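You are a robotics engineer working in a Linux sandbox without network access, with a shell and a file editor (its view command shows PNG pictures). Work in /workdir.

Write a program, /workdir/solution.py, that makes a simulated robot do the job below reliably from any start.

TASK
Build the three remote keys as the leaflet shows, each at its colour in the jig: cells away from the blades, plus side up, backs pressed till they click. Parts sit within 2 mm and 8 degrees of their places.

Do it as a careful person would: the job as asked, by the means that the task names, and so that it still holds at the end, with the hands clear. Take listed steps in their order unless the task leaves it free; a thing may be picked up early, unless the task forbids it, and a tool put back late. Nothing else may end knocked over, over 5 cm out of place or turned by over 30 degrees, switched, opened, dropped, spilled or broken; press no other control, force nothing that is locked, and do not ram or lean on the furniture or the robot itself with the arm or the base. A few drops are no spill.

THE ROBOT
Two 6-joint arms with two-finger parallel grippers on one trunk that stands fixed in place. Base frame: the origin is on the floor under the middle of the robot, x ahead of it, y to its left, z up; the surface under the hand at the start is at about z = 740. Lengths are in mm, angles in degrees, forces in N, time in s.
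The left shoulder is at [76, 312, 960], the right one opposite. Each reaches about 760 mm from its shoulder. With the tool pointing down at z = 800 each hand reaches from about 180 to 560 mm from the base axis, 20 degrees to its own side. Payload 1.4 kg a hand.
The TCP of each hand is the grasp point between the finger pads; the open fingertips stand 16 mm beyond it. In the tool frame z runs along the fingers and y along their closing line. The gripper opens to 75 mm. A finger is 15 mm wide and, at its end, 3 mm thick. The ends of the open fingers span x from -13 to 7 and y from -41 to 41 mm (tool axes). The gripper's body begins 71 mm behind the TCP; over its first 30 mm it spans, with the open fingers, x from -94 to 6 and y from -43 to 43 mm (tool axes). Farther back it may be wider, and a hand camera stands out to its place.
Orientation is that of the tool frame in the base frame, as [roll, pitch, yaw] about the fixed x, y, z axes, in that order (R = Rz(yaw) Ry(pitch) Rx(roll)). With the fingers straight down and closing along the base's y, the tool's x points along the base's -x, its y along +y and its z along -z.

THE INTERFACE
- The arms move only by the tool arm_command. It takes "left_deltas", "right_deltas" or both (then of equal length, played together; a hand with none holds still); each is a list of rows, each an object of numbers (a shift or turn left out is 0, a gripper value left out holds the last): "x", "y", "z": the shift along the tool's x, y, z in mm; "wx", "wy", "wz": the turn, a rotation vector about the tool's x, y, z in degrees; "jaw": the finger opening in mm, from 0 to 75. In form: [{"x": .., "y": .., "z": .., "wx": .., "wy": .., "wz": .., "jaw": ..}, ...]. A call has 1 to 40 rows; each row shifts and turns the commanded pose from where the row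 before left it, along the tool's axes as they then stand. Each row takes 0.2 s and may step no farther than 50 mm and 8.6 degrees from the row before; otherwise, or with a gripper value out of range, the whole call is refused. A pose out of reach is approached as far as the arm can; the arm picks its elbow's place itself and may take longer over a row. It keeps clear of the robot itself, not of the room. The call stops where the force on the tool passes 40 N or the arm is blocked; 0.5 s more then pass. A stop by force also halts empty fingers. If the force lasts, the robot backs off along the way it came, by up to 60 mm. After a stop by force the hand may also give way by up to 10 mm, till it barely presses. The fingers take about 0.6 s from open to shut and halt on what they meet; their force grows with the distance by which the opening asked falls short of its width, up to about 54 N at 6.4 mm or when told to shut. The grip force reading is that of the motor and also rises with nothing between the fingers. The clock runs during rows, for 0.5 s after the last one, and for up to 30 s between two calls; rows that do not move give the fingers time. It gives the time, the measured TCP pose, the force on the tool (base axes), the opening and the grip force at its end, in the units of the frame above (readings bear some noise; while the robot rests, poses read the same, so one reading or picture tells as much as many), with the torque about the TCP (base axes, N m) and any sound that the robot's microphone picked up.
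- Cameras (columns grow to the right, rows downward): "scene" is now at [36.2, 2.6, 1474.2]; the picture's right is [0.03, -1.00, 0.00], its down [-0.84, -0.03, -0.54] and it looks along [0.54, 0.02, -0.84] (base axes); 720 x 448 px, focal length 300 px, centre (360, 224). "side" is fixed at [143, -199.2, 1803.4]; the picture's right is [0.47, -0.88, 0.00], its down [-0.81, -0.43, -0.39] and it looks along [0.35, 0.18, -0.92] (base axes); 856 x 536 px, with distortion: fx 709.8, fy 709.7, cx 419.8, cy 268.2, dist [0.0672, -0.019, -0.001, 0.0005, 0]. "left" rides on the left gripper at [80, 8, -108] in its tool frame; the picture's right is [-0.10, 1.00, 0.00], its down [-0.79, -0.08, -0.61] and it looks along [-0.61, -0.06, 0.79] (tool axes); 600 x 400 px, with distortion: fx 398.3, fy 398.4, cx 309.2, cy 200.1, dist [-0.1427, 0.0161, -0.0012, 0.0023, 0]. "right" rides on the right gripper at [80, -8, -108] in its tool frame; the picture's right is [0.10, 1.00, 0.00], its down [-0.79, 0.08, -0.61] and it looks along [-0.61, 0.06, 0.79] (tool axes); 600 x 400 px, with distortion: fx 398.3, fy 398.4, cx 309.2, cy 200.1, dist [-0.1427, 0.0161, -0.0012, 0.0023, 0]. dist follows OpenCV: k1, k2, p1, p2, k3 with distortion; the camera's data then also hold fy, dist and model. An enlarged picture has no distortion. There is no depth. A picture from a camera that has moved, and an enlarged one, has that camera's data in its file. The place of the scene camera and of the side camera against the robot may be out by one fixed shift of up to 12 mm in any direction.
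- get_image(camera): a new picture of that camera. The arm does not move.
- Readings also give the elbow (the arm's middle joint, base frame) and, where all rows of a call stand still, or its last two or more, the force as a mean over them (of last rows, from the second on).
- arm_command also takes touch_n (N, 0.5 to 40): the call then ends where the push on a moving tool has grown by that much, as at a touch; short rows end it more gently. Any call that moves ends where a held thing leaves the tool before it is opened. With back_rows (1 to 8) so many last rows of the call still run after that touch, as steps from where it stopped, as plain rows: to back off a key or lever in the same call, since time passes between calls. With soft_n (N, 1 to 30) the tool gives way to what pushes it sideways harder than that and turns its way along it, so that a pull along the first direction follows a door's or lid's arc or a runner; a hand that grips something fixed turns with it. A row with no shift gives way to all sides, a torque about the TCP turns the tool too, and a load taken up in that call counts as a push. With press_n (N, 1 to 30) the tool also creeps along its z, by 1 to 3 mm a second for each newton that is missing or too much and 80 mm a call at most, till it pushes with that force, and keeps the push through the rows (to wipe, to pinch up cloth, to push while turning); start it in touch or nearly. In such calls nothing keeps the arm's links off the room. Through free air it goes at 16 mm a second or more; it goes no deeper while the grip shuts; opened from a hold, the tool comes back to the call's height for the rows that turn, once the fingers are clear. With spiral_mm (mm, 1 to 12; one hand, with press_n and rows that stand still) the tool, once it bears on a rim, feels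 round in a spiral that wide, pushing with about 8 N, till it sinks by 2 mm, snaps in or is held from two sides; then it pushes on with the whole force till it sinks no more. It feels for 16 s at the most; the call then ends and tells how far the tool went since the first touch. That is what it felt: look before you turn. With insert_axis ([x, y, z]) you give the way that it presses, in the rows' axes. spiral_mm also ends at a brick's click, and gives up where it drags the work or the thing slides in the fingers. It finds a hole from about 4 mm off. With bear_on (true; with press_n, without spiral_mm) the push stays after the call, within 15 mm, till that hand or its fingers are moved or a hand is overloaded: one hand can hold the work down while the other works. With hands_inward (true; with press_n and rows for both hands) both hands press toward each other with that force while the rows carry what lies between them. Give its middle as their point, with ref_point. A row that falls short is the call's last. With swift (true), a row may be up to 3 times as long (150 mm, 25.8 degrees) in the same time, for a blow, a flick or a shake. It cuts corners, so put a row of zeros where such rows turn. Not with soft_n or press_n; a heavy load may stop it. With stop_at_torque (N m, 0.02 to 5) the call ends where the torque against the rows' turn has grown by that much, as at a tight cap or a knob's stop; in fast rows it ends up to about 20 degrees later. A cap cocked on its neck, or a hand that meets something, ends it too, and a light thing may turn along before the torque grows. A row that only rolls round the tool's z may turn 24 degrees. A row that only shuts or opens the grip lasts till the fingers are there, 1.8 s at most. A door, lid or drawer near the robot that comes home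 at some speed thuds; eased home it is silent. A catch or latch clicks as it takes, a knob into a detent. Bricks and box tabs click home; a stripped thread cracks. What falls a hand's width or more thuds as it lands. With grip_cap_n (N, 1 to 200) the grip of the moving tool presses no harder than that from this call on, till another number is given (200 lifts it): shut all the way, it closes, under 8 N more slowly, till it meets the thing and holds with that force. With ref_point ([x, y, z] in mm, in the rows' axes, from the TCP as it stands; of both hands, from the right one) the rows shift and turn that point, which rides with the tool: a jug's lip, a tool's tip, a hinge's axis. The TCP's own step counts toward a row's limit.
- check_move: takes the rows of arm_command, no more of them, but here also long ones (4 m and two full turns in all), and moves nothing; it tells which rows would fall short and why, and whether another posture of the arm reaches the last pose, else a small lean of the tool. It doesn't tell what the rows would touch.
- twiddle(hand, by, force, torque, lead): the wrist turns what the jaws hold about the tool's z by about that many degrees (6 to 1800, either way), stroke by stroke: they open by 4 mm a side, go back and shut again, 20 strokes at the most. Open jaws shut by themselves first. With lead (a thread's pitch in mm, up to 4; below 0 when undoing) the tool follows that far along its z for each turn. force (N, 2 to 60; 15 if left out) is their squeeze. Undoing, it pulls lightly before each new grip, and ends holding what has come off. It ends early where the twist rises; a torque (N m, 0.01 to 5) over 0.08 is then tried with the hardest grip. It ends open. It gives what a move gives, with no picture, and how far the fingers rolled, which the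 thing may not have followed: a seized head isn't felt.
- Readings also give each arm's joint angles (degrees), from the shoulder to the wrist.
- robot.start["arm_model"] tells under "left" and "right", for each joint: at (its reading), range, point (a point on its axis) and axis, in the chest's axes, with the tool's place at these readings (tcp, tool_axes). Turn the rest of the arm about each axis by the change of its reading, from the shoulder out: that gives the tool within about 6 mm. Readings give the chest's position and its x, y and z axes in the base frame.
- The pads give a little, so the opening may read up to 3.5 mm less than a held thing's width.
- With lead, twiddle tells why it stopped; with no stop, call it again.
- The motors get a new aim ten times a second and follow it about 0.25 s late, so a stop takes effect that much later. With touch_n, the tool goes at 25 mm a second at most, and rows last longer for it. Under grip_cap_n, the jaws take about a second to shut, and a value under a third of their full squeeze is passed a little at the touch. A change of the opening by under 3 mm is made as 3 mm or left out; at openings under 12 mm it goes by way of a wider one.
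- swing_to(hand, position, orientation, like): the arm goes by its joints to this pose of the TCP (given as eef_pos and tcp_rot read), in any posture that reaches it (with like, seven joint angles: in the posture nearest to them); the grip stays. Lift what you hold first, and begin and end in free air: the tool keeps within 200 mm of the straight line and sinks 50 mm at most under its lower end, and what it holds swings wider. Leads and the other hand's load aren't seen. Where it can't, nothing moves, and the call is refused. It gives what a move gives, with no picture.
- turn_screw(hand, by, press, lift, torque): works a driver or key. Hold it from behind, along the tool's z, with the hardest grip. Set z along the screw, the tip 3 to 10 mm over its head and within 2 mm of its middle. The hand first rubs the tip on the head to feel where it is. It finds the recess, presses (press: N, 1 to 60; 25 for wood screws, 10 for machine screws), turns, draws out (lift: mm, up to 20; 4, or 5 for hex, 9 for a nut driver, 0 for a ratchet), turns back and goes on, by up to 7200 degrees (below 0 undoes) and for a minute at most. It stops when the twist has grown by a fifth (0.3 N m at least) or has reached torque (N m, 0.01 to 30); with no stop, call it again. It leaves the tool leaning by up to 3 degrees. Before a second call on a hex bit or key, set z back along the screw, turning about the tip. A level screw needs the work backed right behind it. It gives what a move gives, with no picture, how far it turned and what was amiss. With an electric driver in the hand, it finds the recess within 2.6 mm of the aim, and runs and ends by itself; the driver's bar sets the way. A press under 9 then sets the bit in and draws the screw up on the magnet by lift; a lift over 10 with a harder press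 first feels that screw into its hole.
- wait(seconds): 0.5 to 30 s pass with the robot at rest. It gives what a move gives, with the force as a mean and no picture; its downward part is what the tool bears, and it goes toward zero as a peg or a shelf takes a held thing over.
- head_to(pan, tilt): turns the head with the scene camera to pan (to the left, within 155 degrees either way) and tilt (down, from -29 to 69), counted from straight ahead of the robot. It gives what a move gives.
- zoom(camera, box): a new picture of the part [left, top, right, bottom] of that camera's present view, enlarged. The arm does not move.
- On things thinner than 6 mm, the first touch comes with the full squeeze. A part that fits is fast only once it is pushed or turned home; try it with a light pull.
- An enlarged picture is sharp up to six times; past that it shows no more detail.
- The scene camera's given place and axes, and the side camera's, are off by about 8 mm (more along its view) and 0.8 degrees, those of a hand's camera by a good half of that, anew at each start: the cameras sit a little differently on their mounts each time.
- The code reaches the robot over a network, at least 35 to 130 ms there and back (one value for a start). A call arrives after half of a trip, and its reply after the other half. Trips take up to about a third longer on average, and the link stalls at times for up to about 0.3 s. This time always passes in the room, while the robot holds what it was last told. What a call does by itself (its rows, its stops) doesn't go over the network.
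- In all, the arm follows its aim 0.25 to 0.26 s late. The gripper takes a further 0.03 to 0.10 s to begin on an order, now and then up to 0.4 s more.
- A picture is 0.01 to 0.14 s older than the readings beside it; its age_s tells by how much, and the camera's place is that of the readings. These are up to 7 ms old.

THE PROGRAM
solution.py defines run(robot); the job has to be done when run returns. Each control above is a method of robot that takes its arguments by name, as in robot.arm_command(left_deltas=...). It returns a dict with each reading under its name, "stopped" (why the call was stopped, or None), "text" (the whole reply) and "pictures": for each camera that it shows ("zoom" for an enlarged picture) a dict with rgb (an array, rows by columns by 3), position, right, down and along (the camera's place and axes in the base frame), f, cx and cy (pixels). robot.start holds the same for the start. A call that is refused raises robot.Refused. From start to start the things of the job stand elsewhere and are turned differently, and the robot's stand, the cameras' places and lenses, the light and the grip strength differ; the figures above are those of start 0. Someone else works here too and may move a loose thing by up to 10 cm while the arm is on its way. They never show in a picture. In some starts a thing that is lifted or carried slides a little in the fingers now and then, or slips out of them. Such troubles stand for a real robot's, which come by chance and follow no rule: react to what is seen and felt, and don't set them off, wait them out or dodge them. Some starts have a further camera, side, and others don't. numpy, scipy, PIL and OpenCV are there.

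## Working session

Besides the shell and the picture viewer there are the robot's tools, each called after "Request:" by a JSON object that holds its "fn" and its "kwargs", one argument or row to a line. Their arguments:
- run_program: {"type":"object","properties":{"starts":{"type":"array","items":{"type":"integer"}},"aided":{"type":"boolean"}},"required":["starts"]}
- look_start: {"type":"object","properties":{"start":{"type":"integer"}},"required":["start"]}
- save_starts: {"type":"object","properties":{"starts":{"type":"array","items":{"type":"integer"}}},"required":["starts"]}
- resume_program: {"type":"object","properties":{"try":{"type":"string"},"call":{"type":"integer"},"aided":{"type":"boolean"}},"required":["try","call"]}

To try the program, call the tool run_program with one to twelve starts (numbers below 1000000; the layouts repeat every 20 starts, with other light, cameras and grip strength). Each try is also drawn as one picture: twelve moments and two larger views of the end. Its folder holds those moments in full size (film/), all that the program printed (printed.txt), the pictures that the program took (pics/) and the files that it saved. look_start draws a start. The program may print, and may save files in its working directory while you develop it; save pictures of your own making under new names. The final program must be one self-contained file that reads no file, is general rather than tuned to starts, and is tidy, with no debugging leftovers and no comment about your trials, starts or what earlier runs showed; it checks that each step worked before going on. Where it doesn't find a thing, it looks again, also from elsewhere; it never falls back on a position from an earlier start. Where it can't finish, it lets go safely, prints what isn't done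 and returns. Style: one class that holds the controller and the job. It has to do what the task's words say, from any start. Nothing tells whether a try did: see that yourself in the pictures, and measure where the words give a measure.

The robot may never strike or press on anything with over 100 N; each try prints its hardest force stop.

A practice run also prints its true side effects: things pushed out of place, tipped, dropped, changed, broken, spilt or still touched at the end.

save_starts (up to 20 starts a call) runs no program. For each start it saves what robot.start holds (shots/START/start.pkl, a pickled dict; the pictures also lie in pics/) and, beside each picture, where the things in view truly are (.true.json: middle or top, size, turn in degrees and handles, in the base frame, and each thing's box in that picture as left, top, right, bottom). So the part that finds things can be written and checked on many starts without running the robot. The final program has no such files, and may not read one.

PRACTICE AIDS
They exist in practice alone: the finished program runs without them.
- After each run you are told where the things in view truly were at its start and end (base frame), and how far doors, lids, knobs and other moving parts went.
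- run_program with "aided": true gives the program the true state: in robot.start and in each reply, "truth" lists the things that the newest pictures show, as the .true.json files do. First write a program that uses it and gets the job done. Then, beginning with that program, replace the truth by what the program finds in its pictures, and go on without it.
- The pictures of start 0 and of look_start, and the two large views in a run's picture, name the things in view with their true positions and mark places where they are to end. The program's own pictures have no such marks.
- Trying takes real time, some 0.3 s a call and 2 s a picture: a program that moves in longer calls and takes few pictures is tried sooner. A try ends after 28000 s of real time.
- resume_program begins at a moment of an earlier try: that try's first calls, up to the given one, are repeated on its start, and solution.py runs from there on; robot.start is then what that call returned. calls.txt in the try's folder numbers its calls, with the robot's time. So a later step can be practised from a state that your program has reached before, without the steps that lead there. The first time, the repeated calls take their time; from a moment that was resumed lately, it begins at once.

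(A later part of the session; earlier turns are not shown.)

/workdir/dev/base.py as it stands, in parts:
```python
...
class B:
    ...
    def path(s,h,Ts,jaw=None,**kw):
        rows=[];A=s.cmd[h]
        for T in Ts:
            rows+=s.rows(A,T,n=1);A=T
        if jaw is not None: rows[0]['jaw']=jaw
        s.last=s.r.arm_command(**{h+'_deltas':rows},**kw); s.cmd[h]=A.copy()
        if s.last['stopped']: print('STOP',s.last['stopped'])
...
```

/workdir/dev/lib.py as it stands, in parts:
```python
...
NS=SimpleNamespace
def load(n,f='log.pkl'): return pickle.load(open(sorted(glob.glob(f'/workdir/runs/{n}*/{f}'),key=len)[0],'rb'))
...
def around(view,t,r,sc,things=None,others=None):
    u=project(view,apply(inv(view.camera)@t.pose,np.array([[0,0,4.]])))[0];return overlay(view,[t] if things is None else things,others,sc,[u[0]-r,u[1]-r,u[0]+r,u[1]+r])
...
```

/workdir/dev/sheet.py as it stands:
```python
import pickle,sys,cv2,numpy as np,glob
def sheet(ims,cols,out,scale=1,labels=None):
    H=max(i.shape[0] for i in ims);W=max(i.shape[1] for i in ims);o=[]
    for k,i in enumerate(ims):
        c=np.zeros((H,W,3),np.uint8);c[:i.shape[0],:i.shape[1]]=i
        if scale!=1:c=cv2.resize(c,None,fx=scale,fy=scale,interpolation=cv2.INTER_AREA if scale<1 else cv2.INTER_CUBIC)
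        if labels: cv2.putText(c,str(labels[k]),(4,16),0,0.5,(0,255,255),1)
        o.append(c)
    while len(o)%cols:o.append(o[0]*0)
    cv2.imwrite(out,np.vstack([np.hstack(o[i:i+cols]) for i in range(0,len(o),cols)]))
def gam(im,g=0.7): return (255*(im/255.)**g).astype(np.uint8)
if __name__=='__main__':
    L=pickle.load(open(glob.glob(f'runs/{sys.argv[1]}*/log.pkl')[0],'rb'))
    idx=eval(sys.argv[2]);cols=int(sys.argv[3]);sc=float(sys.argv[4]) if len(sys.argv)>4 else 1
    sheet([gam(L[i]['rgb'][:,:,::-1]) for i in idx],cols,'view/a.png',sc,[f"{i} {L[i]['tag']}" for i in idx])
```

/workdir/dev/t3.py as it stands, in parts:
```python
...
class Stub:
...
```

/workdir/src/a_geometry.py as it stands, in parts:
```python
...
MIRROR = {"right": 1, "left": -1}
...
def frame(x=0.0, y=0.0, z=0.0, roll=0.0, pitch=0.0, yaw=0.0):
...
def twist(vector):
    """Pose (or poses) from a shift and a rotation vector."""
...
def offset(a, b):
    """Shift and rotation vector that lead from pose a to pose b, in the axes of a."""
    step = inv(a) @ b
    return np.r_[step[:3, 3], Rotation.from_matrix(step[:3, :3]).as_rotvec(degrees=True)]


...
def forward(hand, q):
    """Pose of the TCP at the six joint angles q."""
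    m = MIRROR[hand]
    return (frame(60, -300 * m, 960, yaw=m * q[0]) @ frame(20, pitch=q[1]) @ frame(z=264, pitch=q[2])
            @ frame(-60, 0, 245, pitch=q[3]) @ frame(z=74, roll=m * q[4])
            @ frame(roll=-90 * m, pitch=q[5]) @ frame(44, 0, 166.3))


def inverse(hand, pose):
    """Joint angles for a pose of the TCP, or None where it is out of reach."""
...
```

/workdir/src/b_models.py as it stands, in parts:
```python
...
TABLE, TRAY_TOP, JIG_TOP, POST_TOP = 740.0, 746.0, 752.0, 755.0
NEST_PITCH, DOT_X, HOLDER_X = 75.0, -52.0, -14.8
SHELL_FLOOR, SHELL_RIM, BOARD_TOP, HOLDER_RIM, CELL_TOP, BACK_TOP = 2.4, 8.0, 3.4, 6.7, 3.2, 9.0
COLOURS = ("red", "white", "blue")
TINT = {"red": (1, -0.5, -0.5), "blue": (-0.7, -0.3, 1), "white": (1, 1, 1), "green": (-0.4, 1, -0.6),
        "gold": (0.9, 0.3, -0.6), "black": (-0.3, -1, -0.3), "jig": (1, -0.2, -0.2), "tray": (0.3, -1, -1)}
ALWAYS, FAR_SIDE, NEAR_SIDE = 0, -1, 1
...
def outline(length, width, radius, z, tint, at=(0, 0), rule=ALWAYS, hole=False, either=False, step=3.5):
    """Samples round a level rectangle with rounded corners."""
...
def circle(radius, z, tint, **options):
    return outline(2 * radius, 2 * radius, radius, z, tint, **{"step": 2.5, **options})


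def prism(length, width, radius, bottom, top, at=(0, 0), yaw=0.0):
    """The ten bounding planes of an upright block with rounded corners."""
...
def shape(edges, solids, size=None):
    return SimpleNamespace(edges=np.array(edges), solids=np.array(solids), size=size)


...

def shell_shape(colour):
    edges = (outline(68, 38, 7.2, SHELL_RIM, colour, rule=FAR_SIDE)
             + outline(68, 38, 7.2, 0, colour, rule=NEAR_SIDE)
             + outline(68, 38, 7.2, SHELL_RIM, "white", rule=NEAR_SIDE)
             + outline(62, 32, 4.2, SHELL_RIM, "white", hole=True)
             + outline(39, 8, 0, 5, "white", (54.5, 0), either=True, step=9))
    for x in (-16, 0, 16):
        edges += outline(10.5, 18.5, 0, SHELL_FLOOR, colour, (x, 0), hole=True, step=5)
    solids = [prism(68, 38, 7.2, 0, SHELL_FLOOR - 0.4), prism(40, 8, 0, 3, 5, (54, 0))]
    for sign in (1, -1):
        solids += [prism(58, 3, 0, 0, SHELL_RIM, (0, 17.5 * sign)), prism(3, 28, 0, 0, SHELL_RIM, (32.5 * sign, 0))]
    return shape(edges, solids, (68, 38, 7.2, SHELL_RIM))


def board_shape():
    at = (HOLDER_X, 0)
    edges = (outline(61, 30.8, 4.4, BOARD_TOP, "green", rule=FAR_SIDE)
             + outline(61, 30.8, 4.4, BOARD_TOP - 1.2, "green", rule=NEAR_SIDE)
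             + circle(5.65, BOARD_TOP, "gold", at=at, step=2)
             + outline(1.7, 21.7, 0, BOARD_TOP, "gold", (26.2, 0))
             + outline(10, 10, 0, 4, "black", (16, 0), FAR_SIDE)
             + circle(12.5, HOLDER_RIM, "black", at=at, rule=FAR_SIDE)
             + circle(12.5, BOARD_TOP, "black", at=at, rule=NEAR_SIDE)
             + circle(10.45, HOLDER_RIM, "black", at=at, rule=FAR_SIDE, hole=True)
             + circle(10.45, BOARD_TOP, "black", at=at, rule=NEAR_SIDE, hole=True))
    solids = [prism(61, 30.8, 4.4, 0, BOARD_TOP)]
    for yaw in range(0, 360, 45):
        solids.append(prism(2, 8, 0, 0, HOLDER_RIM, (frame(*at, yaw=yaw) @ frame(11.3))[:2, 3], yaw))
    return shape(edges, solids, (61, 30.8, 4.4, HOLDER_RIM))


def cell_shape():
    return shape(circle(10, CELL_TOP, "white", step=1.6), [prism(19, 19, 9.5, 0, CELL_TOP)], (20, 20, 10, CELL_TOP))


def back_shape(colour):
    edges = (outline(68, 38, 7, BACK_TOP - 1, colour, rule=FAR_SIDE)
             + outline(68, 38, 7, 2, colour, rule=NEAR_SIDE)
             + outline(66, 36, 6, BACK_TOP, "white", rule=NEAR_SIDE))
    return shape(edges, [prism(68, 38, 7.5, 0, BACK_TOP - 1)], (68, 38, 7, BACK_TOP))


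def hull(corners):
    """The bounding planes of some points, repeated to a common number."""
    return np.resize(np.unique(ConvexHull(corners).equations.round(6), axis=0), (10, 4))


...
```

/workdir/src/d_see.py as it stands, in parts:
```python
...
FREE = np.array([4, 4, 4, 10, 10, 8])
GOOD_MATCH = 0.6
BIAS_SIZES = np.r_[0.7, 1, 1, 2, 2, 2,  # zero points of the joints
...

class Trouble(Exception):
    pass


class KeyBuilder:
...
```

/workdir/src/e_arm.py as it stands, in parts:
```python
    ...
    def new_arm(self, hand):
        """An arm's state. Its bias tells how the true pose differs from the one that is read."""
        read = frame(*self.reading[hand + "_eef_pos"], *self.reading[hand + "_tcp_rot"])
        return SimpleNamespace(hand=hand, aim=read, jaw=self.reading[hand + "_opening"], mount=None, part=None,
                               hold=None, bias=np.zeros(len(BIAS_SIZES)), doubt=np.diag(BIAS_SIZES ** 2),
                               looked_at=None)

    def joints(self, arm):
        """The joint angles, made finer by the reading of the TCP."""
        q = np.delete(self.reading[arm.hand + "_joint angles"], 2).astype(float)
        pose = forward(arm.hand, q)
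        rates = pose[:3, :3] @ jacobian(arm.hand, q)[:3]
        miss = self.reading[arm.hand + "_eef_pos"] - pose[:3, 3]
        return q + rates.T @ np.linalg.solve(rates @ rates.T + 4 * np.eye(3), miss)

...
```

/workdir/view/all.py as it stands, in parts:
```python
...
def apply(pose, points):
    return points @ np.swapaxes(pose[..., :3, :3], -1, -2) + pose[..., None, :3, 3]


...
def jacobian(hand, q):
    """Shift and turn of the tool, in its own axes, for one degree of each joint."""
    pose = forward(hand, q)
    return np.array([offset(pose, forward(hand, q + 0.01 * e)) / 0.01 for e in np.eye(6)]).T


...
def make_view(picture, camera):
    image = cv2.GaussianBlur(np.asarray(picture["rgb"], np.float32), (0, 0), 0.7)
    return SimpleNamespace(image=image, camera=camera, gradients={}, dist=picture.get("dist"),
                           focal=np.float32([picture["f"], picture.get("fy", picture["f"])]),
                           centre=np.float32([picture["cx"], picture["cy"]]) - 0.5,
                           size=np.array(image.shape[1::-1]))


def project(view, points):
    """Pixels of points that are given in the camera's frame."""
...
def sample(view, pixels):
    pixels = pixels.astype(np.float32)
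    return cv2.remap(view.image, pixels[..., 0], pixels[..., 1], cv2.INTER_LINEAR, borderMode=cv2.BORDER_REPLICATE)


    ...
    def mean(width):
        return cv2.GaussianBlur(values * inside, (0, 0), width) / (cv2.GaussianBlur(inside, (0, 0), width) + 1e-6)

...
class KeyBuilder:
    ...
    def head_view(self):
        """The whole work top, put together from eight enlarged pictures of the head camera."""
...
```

```bash
cd /workdir && export OMP_NUM_THREADS=1 && python3 - <<'E'
s=open('src/b_models.py').read()
s=s.replace("75.0, -52.0, -14.8","75.0, -52.0, -15.0")
s=s.replace("SHELL_FLOOR, SHELL_RIM, BOARD_TOP, HOLDER_RIM, CELL_TOP, BACK_TOP = 2.4, 8.0, 3.4, 6.7, 3.2, 9.0","SHELL_FLOOR, SHELL_RIM, BOARD_TOP, HOLDER_RIM, CELL_TOP, BACK_LIP, BACK_TOP = 3.0, 8.0, 3.4, 7.0, 3.2, 1.8, 9.0")
s=s.replace('''"black": (-0.3, -1, -0.3), "jig": (1, -0.2, -0.2), "tray": (0.3, -1, -1)}''','''"black": (-0.3, -1, -0.3), "holder": (0.6, -1, 0.4),
        "jig": (1, -0.2, -0.2), "tray": (0.3, -1, -1)}''')
a=s.index('def shell_shape');b=s.index('def cell_shape')
s=s[:a]+'''def shell_shape(colour):
    edges = (outline(68.2, 38.2, 7.4, SHELL_RIM, colour, rule=FAR_SIDE)
             + outline(68.2, 38.2, 7.4, 0.9, colour, rule=NEAR_SIDE)
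             + outline(68.2, 38.2, 7.4, SHELL_RIM, "white", rule=NEAR_SIDE)
             + outline(61.9, 31.9, 4.3, SHELL_RIM, "white", hole=True)
             + outline(38.3, 8.2, 0, 5.2, "white", (54.9, 0), either=True, step=9))
    for x in (-16, 0, 16):
        edges += outline(10.5, 18.5, 0, SHELL_FLOOR, colour, (x, 0), hole=True, step=5)
    solids = [prism(68, 38, 7.4, 0.9, SHELL_FLOOR - 0.2), prism(40, 8, 0, 3, 5.2, (54, 0))]
    for sign in (1, -1):
        solids += [prism(58, 3, 0, 1, SHELL_RIM, (0, 17.5 * sign)), prism(3, 28, 0, 1, SHELL_RIM, (32.5 * sign, 0))]
    return shape(edges, solids, (68, 38, 7.4, SHELL_RIM))


def board_shape():
    at = (HOLDER_X, 0)
    edges = (outline(60.6, 30.6, 4.4, BOARD_TOP, "green", rule=FAR_SIDE)
             + outline(60.6, 30.6, 4.4, 2.2, "green", rule=NEAR_SIDE)
             + circle(5.67, BOARD_TOP, "gold", at=(-14, 0), step=2)
             + outline(1.8, 21.7, 0, BOARD_TOP, "gold", (26, 0))
             + outline(10, 10, 0, 4.6, "holder", (16, 0), FAR_SIDE)
             + outline(10, 10, 0, BOARD_TOP, "holder", (16, 0), NEAR_SIDE))
    for radius, hole in ((12.4, False), (10.5, True)):
        edges += circle(radius, HOLDER_RIM, "holder", at=at, rule=FAR_SIDE, hole=hole, step=3.5)
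        edges += circle(radius, BOARD_TOP, "holder", at=at, rule=NEAR_SIDE, hole=hole, step=3.5)
    solids = [prism(60.6, 30.6, 4.4, 2.2, BOARD_TOP)]
    for yaw in range(0, 360, 45):
        solids.append(prism(1.9, 8, 0, 2.2, HOLDER_RIM, (frame(*at, yaw=yaw) @ frame(11.4))[:2, 3], yaw))
    return shape(edges, solids, (60.6, 30.6, 4.4, HOLDER_RIM))


'''+s[b:]
a=s.index('def back_shape');b=s.index('def hull')
s=s[:a]+'''def back_shape(colour):
    edges = (outline(68.2, 38.15, 7.4, BACK_TOP - 1, colour, rule=FAR_SIDE)
             + outline(68.2, 38.15, 7.4, BACK_LIP, colour, rule=NEAR_SIDE)
             + outline(68.2, 38.15, 7.4, BACK_TOP - 1, "white", rule=NEAR_SIDE))
    return shape(edges, [prism(68, 38, 7.4, BACK_LIP, BACK_TOP - 1)], (68, 38, 7.4, BACK_TOP))


'''+s[b:]
open('src/b_models.py','w').write(s)
s=open('src/e_arm.py').read()
s=s.replace("looked_at=None)","looked_at=None, lag=JOINT_LAG.copy())")
open('src/e_arm.py','w').write(s)
s=open('src/d_see.py').read()
s=s.replace("\n\nclass Trouble",'''JOINT_LAG = np.array([[-0.2, -1.3, -0.2, -0.5, -0.5, -0.35],  # by how much a joint stops short, going either way
                      [0.2, 0.4, 0.1, 0.2, 0.45, 0.3]])
JOINT_STEP = np.array([0.06, 0.5, 0.3, 0.25, 0.4, 0.3])  # the least that a joint slips


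class Trouble''')
open('src/d_see.py','w').write(s)
E
cat > src/f_move.py <<'E'
    # ------------------------------------------------------------ moving

    def solve(self, arm, goal):
        """Joint angles that put the fingers truly at the goal, or None."""
        q = inverse(arm.hand, goal @ frame(z=-25))
        q = inverse(arm.hand, goal) if q is None else q
        for _ in range(3):
            if q is not None:
                q = inverse(arm.hand, goal @ inv(self.tool(arm, q)) @ forward(arm.hand, q))
        return q

    def send(self, arm, path, jaw=None, **options):
        """Leads the arm's aim through the given joint angles, a row for each."""
        rows = []
        for q in path:
            pose = arm.aim if q is None else forward(arm.hand, q)
            step = offset(arm.aim, pose)
            count = int(max(norm(step[:3]) / 45, norm(step[3:]) / 8)) + 1
            stages = [twist(step * i / count) for i in range(count + 1)]
            rows += [dict(zip(("x", "y", "z", "wx", "wy", "wz"), offset(a, b).round(6).tolist()))
                     for a, b in zip(stages, stages[1:])]
            arm.aim = pose
        if jaw is not None:
            rows[0]["jaw"] = arm.jaw = float(np.clip(jaw, 0, 75))
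        for first in range(0, len(rows), 40):
            self.reading = self.robot.arm_command(**{arm.hand + "_deltas": rows[first:first + 40]}, **options)
            if self.reading["stopped"]:
                raise Trouble(self.reading["stopped"])

    def servo(self, arm, goal, tolerance, point=TIP, calls=25):
        """Works the joints against their friction till a point of the tool is as it would be at the goal."""
        moved = np.ones(6, bool)
        for _ in range(calls):
            q, aim = self.joints(arm), inverse(arm.hand, arm.aim)
            tool = self.tool(arm, q)

            def error(pose):
                turn = Rotation.from_matrix(goal[:3, :3] @ pose[:3, :3].T).as_rotvec(degrees=True)
                return np.r_[((goal - pose) @ point)[:3], turn] / tolerance

            miss = error(tool)
            self.trace.append((q, aim, miss * tolerance))
            if abs(miss).max() < 1:
                return True
            rates = np.array([(miss - error(self.tool(arm, q + 0.01 * e))) / 0.01 for e in np.eye(6)]).T
            free = np.ones(6)
            for j in (1, 2, 4, 5, 3, 0):
                used = rates * free
                way = np.linalg.solve(used.T @ used + 0.01 * np.eye(6), used.T @ miss)
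                free[j] = abs(way[j]) > JOINT_STEP[j] * self.rng.uniform(0.3, 0.7)
            sign = np.sign(way) * free
            lead = np.where(sign > 0, arm.lag[1], arm.lag[0]) + way
            lead = np.where(~moved & (sign * (aim - q - lead) > -0.1), aim - q + sign * 0.15, lead)
            middle, half = arm.lag.mean(0), np.maximum(arm.lag[1] - arm.lag[0], 0) / 2
            lead = np.where(free, lead, np.clip(aim - q, middle - 0.7 * half, middle + 0.7 * half))
            self.send(arm, [q + lead])
            now = self.joints(arm)
            moved = sign * (now - q) > 0.4 * JOINT_STEP
            for j in np.flatnonzero(moved):
                side = int(sign[j] > 0)
                arm.lag[side, j] += 0.3 * np.clip(q[j] + lead[j] - now[j] - arm.lag[side, j], -0.5, 0.5)
        return False

E
sed -i 's/^GOOD_MATCH = 0.6/GOOD_MATCH = 0.6\nTIP = np.array([0, 0, 16, 1])/' src/d_see.py
cat >> src/a_geometry.py <<'E'
def pointing_down(x, y, z, yaw=0.0, tilt=0.0):
    """A tool pose; with a tilt the fingers lean forward, about their closing line."""
    return frame(x, y, z, pitch=180 - tilt, yaw=yaw)


E
cat > dev/x1.py <<'E'

import pickle
def run(robot):
    k=KeyBuilder(robot);out=[]
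    for h in MIRROR:
        a=k.arms[h];m=MIRROR[h]
        for n in range(7):
            G=pointing_down(k.rng.uniform(420,540),-m*k.rng.uniform(170,330),840,m*k.rng.uniform(-10,30),k.rng.uniform(14,25))
            q0=inverse(h,a.aim);q1=k.solve(a,frame(z=25)@G);k.send(a,np.linspace(q0,q1,12)[1:]);k.trace=[]
            k.servo(a,G,np.array([.4,.4,1,1,1.5,.5]));out.append(np.array(k.trace))
        print([len(t) for t in out[-7:]],a.lag.round(2).tolist())
    pickle.dump(out,open('out.pkl','wb'))
E
cat src/[a-y]_*.py dev/x1.py > solution.py; python3 dev/t3.py 5 6 7 10 11 19 3 12 | grep -v True.\\[
```

```text
  t 1.7 1.8 q [0.99 0.98 1.   0.86 0.85 0.85 0.99 0.98 0.99 0.96 1.   0.99] shift [6.33 8.58] scale 0.9992
     back white [ 0.74  0.49 -1.29] 12 12 False
     cell white [ 0.63 -0.72 -1.08] 32 43 False
  t 1.7 2.0 q [0.99 0.97 1.   0.88 0.85 0.85 0.98 0.99 0.98 0.97 1.   0.63] shift [-9.21 11.92] scale 0.9994
     cell white [ 210.92 -118.71  -15.4 ] 0 0 True
  t 1.7 2.9 q [0.97 0.9  0.98 0.78 0.77 0.73 0.97 0.98 0.98 1.   0.99 0.99] shift [13.29 -5.4 ] scale 1.0003
     back white [-1.23  0.45  2.4 ] 9 9 False
  t 1.6 3.0 q [0.88 0.92 0.94 0.81 0.75 0.8  0.98 0.99 1.   0.99 0.98 1.  ] shift [-1.71 -3.1 ] scale 0.9996
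  t 1.7 2.9 q [1.   0.98 1.   0.8  0.75 0.77 0.99 1.   0.85 0.99 0.99 0.99] shift [-5.22 12.21] scale 1.0000
     back white [-0.82  0.22  1.52] 12 12 False
  t 1.6 2.4 q [1.   0.98 1.   0.84 0.84 0.82 0.99 1.   0.98 1.   1.   0.85] shift [-19.1   10.14] scale 1.0004
     back white [-0.7  -0.19  1.16] 12 12 False
     cell white [239.36 -40.84  -5.93] 48 52 False
  t 1.7 2.0 q [1.   0.98 1.   0.88 0.86 0.84 0.99 0.99 0.94 1.   0.99 1.  ] shift [ 6.95 -1.43] scale 1.0007
  t 1.6 2.8 q [0.93 0.96 1.   0.89 0.86 0.81 0.86 1.   0.98 1.   1.   0.66] shift [-0.38  3.22] scale 0.9994
     cell white [ 185.03 -105.38   -7.67] 40 0 False
```

Request:
{"fn": "run_program", "kwargs": {
  "starts": [5,6],
  "aided": true
}}

```text
start 5: the program ran to its end; ended at 135 s after 132 calls; force stops 0; side effects: none; picture: runs/012_start5/film.png
truly, at the start (base frame, mm): key shell middle [489.0, 202.0, 759.0], turned -93.0 degrees; circuit board middle [455.0, -222.0, 759.0], turned -93.0 degrees; coin cell middle [585.0, 252.0, 754.0], turned -104.0 degrees; key shell middle [484.0, 132.0, 759.0], turned -97.0 degrees; circuit board middle [449.0, -281.0, 759.0], turned -93.0 degrees; coin cell middle [578.0, 183.0, 748.0], turned -98.0 degrees; key shell middle [490.0, 259.0, 759.0], turned -94.0 degrees; circuit board middle [458.0, -346.0, 759.0], turned -95.0 degrees; coin cell middle [573.0, 131.0, 754.0], turned -83.0 degrees; key back middle [539.0, -354.0, 754.0], turned -93.0 degrees; key back middle [583.0, -138.0, 751.0], turned 64.0 degrees; key back middle [542.0, -290.0, 754.0], turned -93.0 degrees
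truly, at the end (base frame, mm): key shell middle [489.0, 202.0, 759.0], turned -93.0 degrees; circuit board middle [455.0, -222.0, 759.0], turned -93.0 degrees; coin cell middle [585.0, 252.0, 754.0], turned -104.0 degrees; key shell middle [484.0, 132.0, 759.0], turned -97.0 degrees; circuit board middle [449.0, -281.0, 759.0], turned -93.0 degrees; coin cell middle [578.0, 183.0, 748.0], turned -98.0 degrees; key shell middle [490.0, 259.0, 759.0], turned -94.0 degrees; circuit board middle [458.0, -346.0, 759.0], turned -95.0 degrees; coin cell middle [573.0, 131.0, 754.0], turned -83.0 degrees; key back middle [539.0, -354.0, 754.0], turned -93.0 degrees; key back middle [583.0, -138.0, 751.0], turned 64.0 degrees; key back middle [542.0, -290.0, 754.0], turned -93.0 degrees; leaflet middle [793.0, 9.0, 873.0], turned -97.0 degrees
[14, 12, 3, 14, 19, 5, 13] [[-0.33, -1.3, -0.17, -0.72, -0.32, -0.31], [0.2, 0.92, 0.71, 0.35, 0.35, 0.27]]
[5, 8, 5, 8, 3, 4, 19] [[0.01, -1.27, -0.33, -0.46, -0.31, -0.26], [0.18, 0.69, 0.63, 0.28, 0.37, 0.36]]

start 6: the program ran to its end; ended at 140 s after 129 calls; force stops 0; side effects: none; picture: runs/012_start6/film.png
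truly, at the start (base frame, mm): key shell middle [443.0, 243.0, 759.0], turned -90.0 degrees; circuit board middle [473.0, -191.0, 759.0], turned -91.0 degrees; coin cell middle [544.0, 304.0, 757.0], turned -80.0 degrees; key shell middle [465.0, 175.0, 759.0], turned -82.0 degrees; circuit board middle [465.0, -248.0, 759.0], turned -98.0 degrees; coin cell middle [550.0, 238.0, 755.0], turned -96.0 degrees; key shell middle [448.0, 310.0, 759.0], turned -92.0 degrees; circuit board middle [463.0, -313.0, 759.0], turned -87.0 degrees; coin cell middle [550.0, 181.0, 757.0], turned -87.0 degrees; key back middle [692.0, -272.0, 744.0], turned 65.0 degrees; key back middle [544.0, -120.0, 753.0], turned 119.0 degrees; key back middle [549.0, -245.0, 754.0], turned -87.0 degrees
truly, at the end (base frame, mm): key shell middle [443.0, 243.0, 759.0], turned -90.0 degrees; circuit board middle [473.0, -191.0, 759.0], turned -91.0 degrees; coin cell middle [544.0, 304.0, 757.0], turned -80.0 degrees; key shell middle [465.0, 175.0, 759.0], turned -82.0 degrees; circuit board middle [465.0, -248.0, 759.0], turned -98.0 degrees; coin cell middle [550.0, 238.0, 755.0], turned -96.0 degrees; key shell middle [448.0, 310.0, 759.0], turned -92.0 degrees; circuit board middle [463.0, -313.0, 759.0], turned -87.0 degrees; coin cell middle [550.0, 181.0, 757.0], turned -87.0 degrees; key back middle [692.0, -272.0, 744.0], turned 65.0 degrees; key back middle [544.0, -120.0, 753.0], turned 119.0 degrees; key back middle [549.0, -245.0, 754.0], turned -87.0 degrees; leaflet middle [765.0, 27.0, 873.0], turned -91.0 degrees
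[12, 3, 24, 5, 11, 3, 19] [[-0.18, -1.3, -0.44, -0.5, -0.43, -0.5], [0.21, 0.9, 0.27, 0.18, 0.44, 0.27]]
[5, 4, 8, 13, 10, 7, 5] [[-0.15, -1.3, -0.27, -0.81, -0.48, -0.34], [0.17, 0.95, 0.68, 0.37, 0.51, 0.25]]
```

```bash
cd /workdir && python3 - <<'E'
import sys;sys.path.insert(0,'dev')
from lib import *
for r in('012_start5','012_start6'):
    for t in load(r,'out.pkl')[::2]: print('z',t[:9,2,2].round(1),'x',t[:9,2,0].round(1))
E
export OMP_NUM_THREADS=1; cat > dev/t.py <<'E'
from t3 import *
ims=[]
for r,c in (('6',(559,226)),('19',(564,253)),('12',(592,181)),('5',(567,122))):
    L=load('0[01][09]*start'+r);k=KeyBuilder(Stub(L));k.__dict__.update(pickle.load(open(f'view/world{r}.pkl','rb')));v=k.head_view();t=NS(pose=frame(*c,751))
    ims.append(around(v,t,40,3.5,[]));cams=pickle.load(open(f'view/cams{r}.pkl','rb'))
    for i in(-4,-3,-2,-1):ims.append(around(make_view(L[i],cams[len(L)+i]),t,40,3.5,[]))
sheet(ims,5,'view/a.png',.8)
E
python3 dev/t.py
```

```text
z [-27.8  -5.6  -2.1  -1.9  -1.5   0.7   0.9   0.8   0.5] x [ 4.9 -2.1 -0.9 -0.6 -1.2 -0.8  0.5 -0.   0.7]
z [-20.1  -3.4   0.4] x [ 1.1 -0.8 -0.1]
z [-21.   -1.1   0.8   0.6   0.6   0.6   0.7   0.7   0.7] x [-4.3 -1.9  0.5  0.5  0.5  0.5  0.6  0.6  0.6]
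z [-14.7  -1.7   2.5   1.7  -0.4  -0.3  -0.3   0.1   0.4] x [ 5.3 -0.9  3.9  1.8 -0.8  0.3  0.3  0.3  0.5]
z [-26.4  -1.   -1.8  -0.3  -0.1  -0.1  -0.1  -0. ] x [-0.2 -2.8 -1.9 -0.2  0.7  0.3  0.6  0.2]
z [-25.6  -3.8   0.9  -0.2   0.1  -0.1   0.1  -0.1] x [ 0.4 -0.7  0.9 -0.5 -0.4  0.9 -0.7 -0.4]
z [-21.7  -0.3   0.4   0.1] x [-0.8  0.7  1.1  0.1]
z [-27.2  -5.4  -1.7  -1.7  -1.6   1.4   1.2   1.4  -0.6] x [ 2.6 -2.9 -1.4 -1.3 -0.8 -0.   0.1  0.1  0.7]
z [-26.5  -0.7   1.2  -0.1   0.3  -0.4  -0.2   0.1   0.2] x [ 1.3  1.   1.5  0.6  1.  -0.8  0.4  0.8  0.6]
z [-27.7  -0.8   1.3   1.1  -1.6  -1.8   2.4   1.6   0.4] x [ 0.3  0.3  0.2  1.  -1.7 -1.7  0.8  1.3  0.8]
z [-16.   -1.9  -0.1  -0.4  -0.7   1.1   0.6   0.6  -0.7] x [ 6.6  3.1  1.   0.7  0.3  0.9  0.6  0.5 -0.6]
z [-28.3  -4.6  -1.3  -0.5] x [ 0.8 -0.3  0.4 -0.2]
z [-28.8  -0.4  -0.4  -0.3  -0.5   0.8  -1.6  -2.3  -1.7] x [-0.7  0.2 -0.2  0.3  0.4  1.  -1.1 -1.9 -1.3]
z [-14.7  -2.3  -1.8   2.    0.7  -0.4  -0.3] x [ 2.1 -2.  -1.4  2.6  1.8 -1.   0.4]
```

View /workdir/view/a.png

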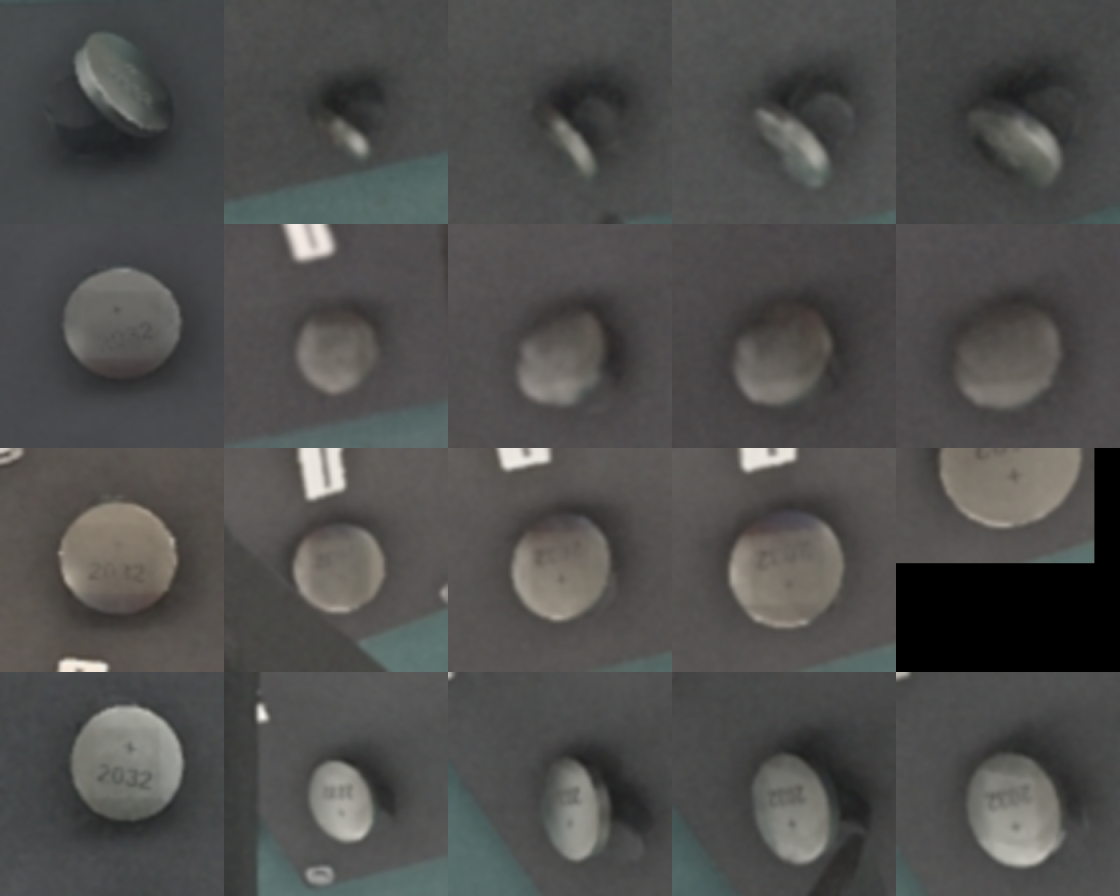

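```bash
cd /workdir && export OMP_NUM_THREADS=1; cat > dev/t.py <<'E'
from t3 import *
import util
for r in ('7','10','5','3'):
    L=load('0[01][09]*start'+r);k=KeyBuilder(Stub(L));k.__dict__.update(pickle.load(open(f'view/world{r}.pkl','rb')));v=k.head_view()
    print([offset(k.fixtures[1].pose,p.pose)[:3].round(1).tolist() for p in k.parts[9:] if abs(p.pose[2,3]-755)<.5],[offset(k.fixtures[2].pose,p.pose)[:2].round(1).tolist() for p in k.parts[6:9] if abs(p.pose[2,3]-749)<.5])
    if r=='7':
        ims=[]
        for f,x0 in((1,50),(2,10)):
            x,y=np.meshgrid(np.arange(80,x0,-.1),np.arange(90,-90,-.1),indexing='ij');im=sample(v,project(v,apply(inv(v.camera)@k.fixtures[f].pose,np.stack([x,y,0*x+9],-1))))
            im=np.clip(im[:,:,::-1]*4,0,255).astype(np.uint8).copy();im[::50,::50]=(0,255,255);im[1::100,::100]=im[::100,1::100]=im[1::100,1::100]=(0,255,255);ims.append(im)
        cv2.imwrite('view/a.png',np.vstack(ims))
o=load('008','out.pkl');T=[]
for r in o:
    q=r[6:12];R=forward('right',q)[:3,:3];J=jacobian('right',q);T.append((R@J[:3]).T@r[12:15]*57.3/1000+(R@J[3:]).T@r[15:18])
T=np.array(T);D=np.radians(o[:,:6]-o[:,6:12])
for j in range(6):
    c=np.polyfit(D[:,j],T[:,j],1);print(j,c,np.std(T[:,j]-np.polyval(c,D[:,j])).round(3),np.ptp(T[:,j]).round(2))
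E
python3 dev/t.py
```

```text
[] []
[[65.8, 64.1, 9.0]] [[45.3, -0.3]]
[] [[45.2, -64.2], [45.2, -0.2]]
[[65.8, 0.0, 9.0]] []
0 [9.52 0.58] 0.234 1.1
1 [-58.   -14.07] 0.469 9.08
2 [-173.64   67.99] 0.963 5.15
3 [-7.8  -1.67] 0.341 2.22
4 [-4.6  -0.37] 0.049 0.34
5 [-4.54  0.11] 0.036 0.32
```

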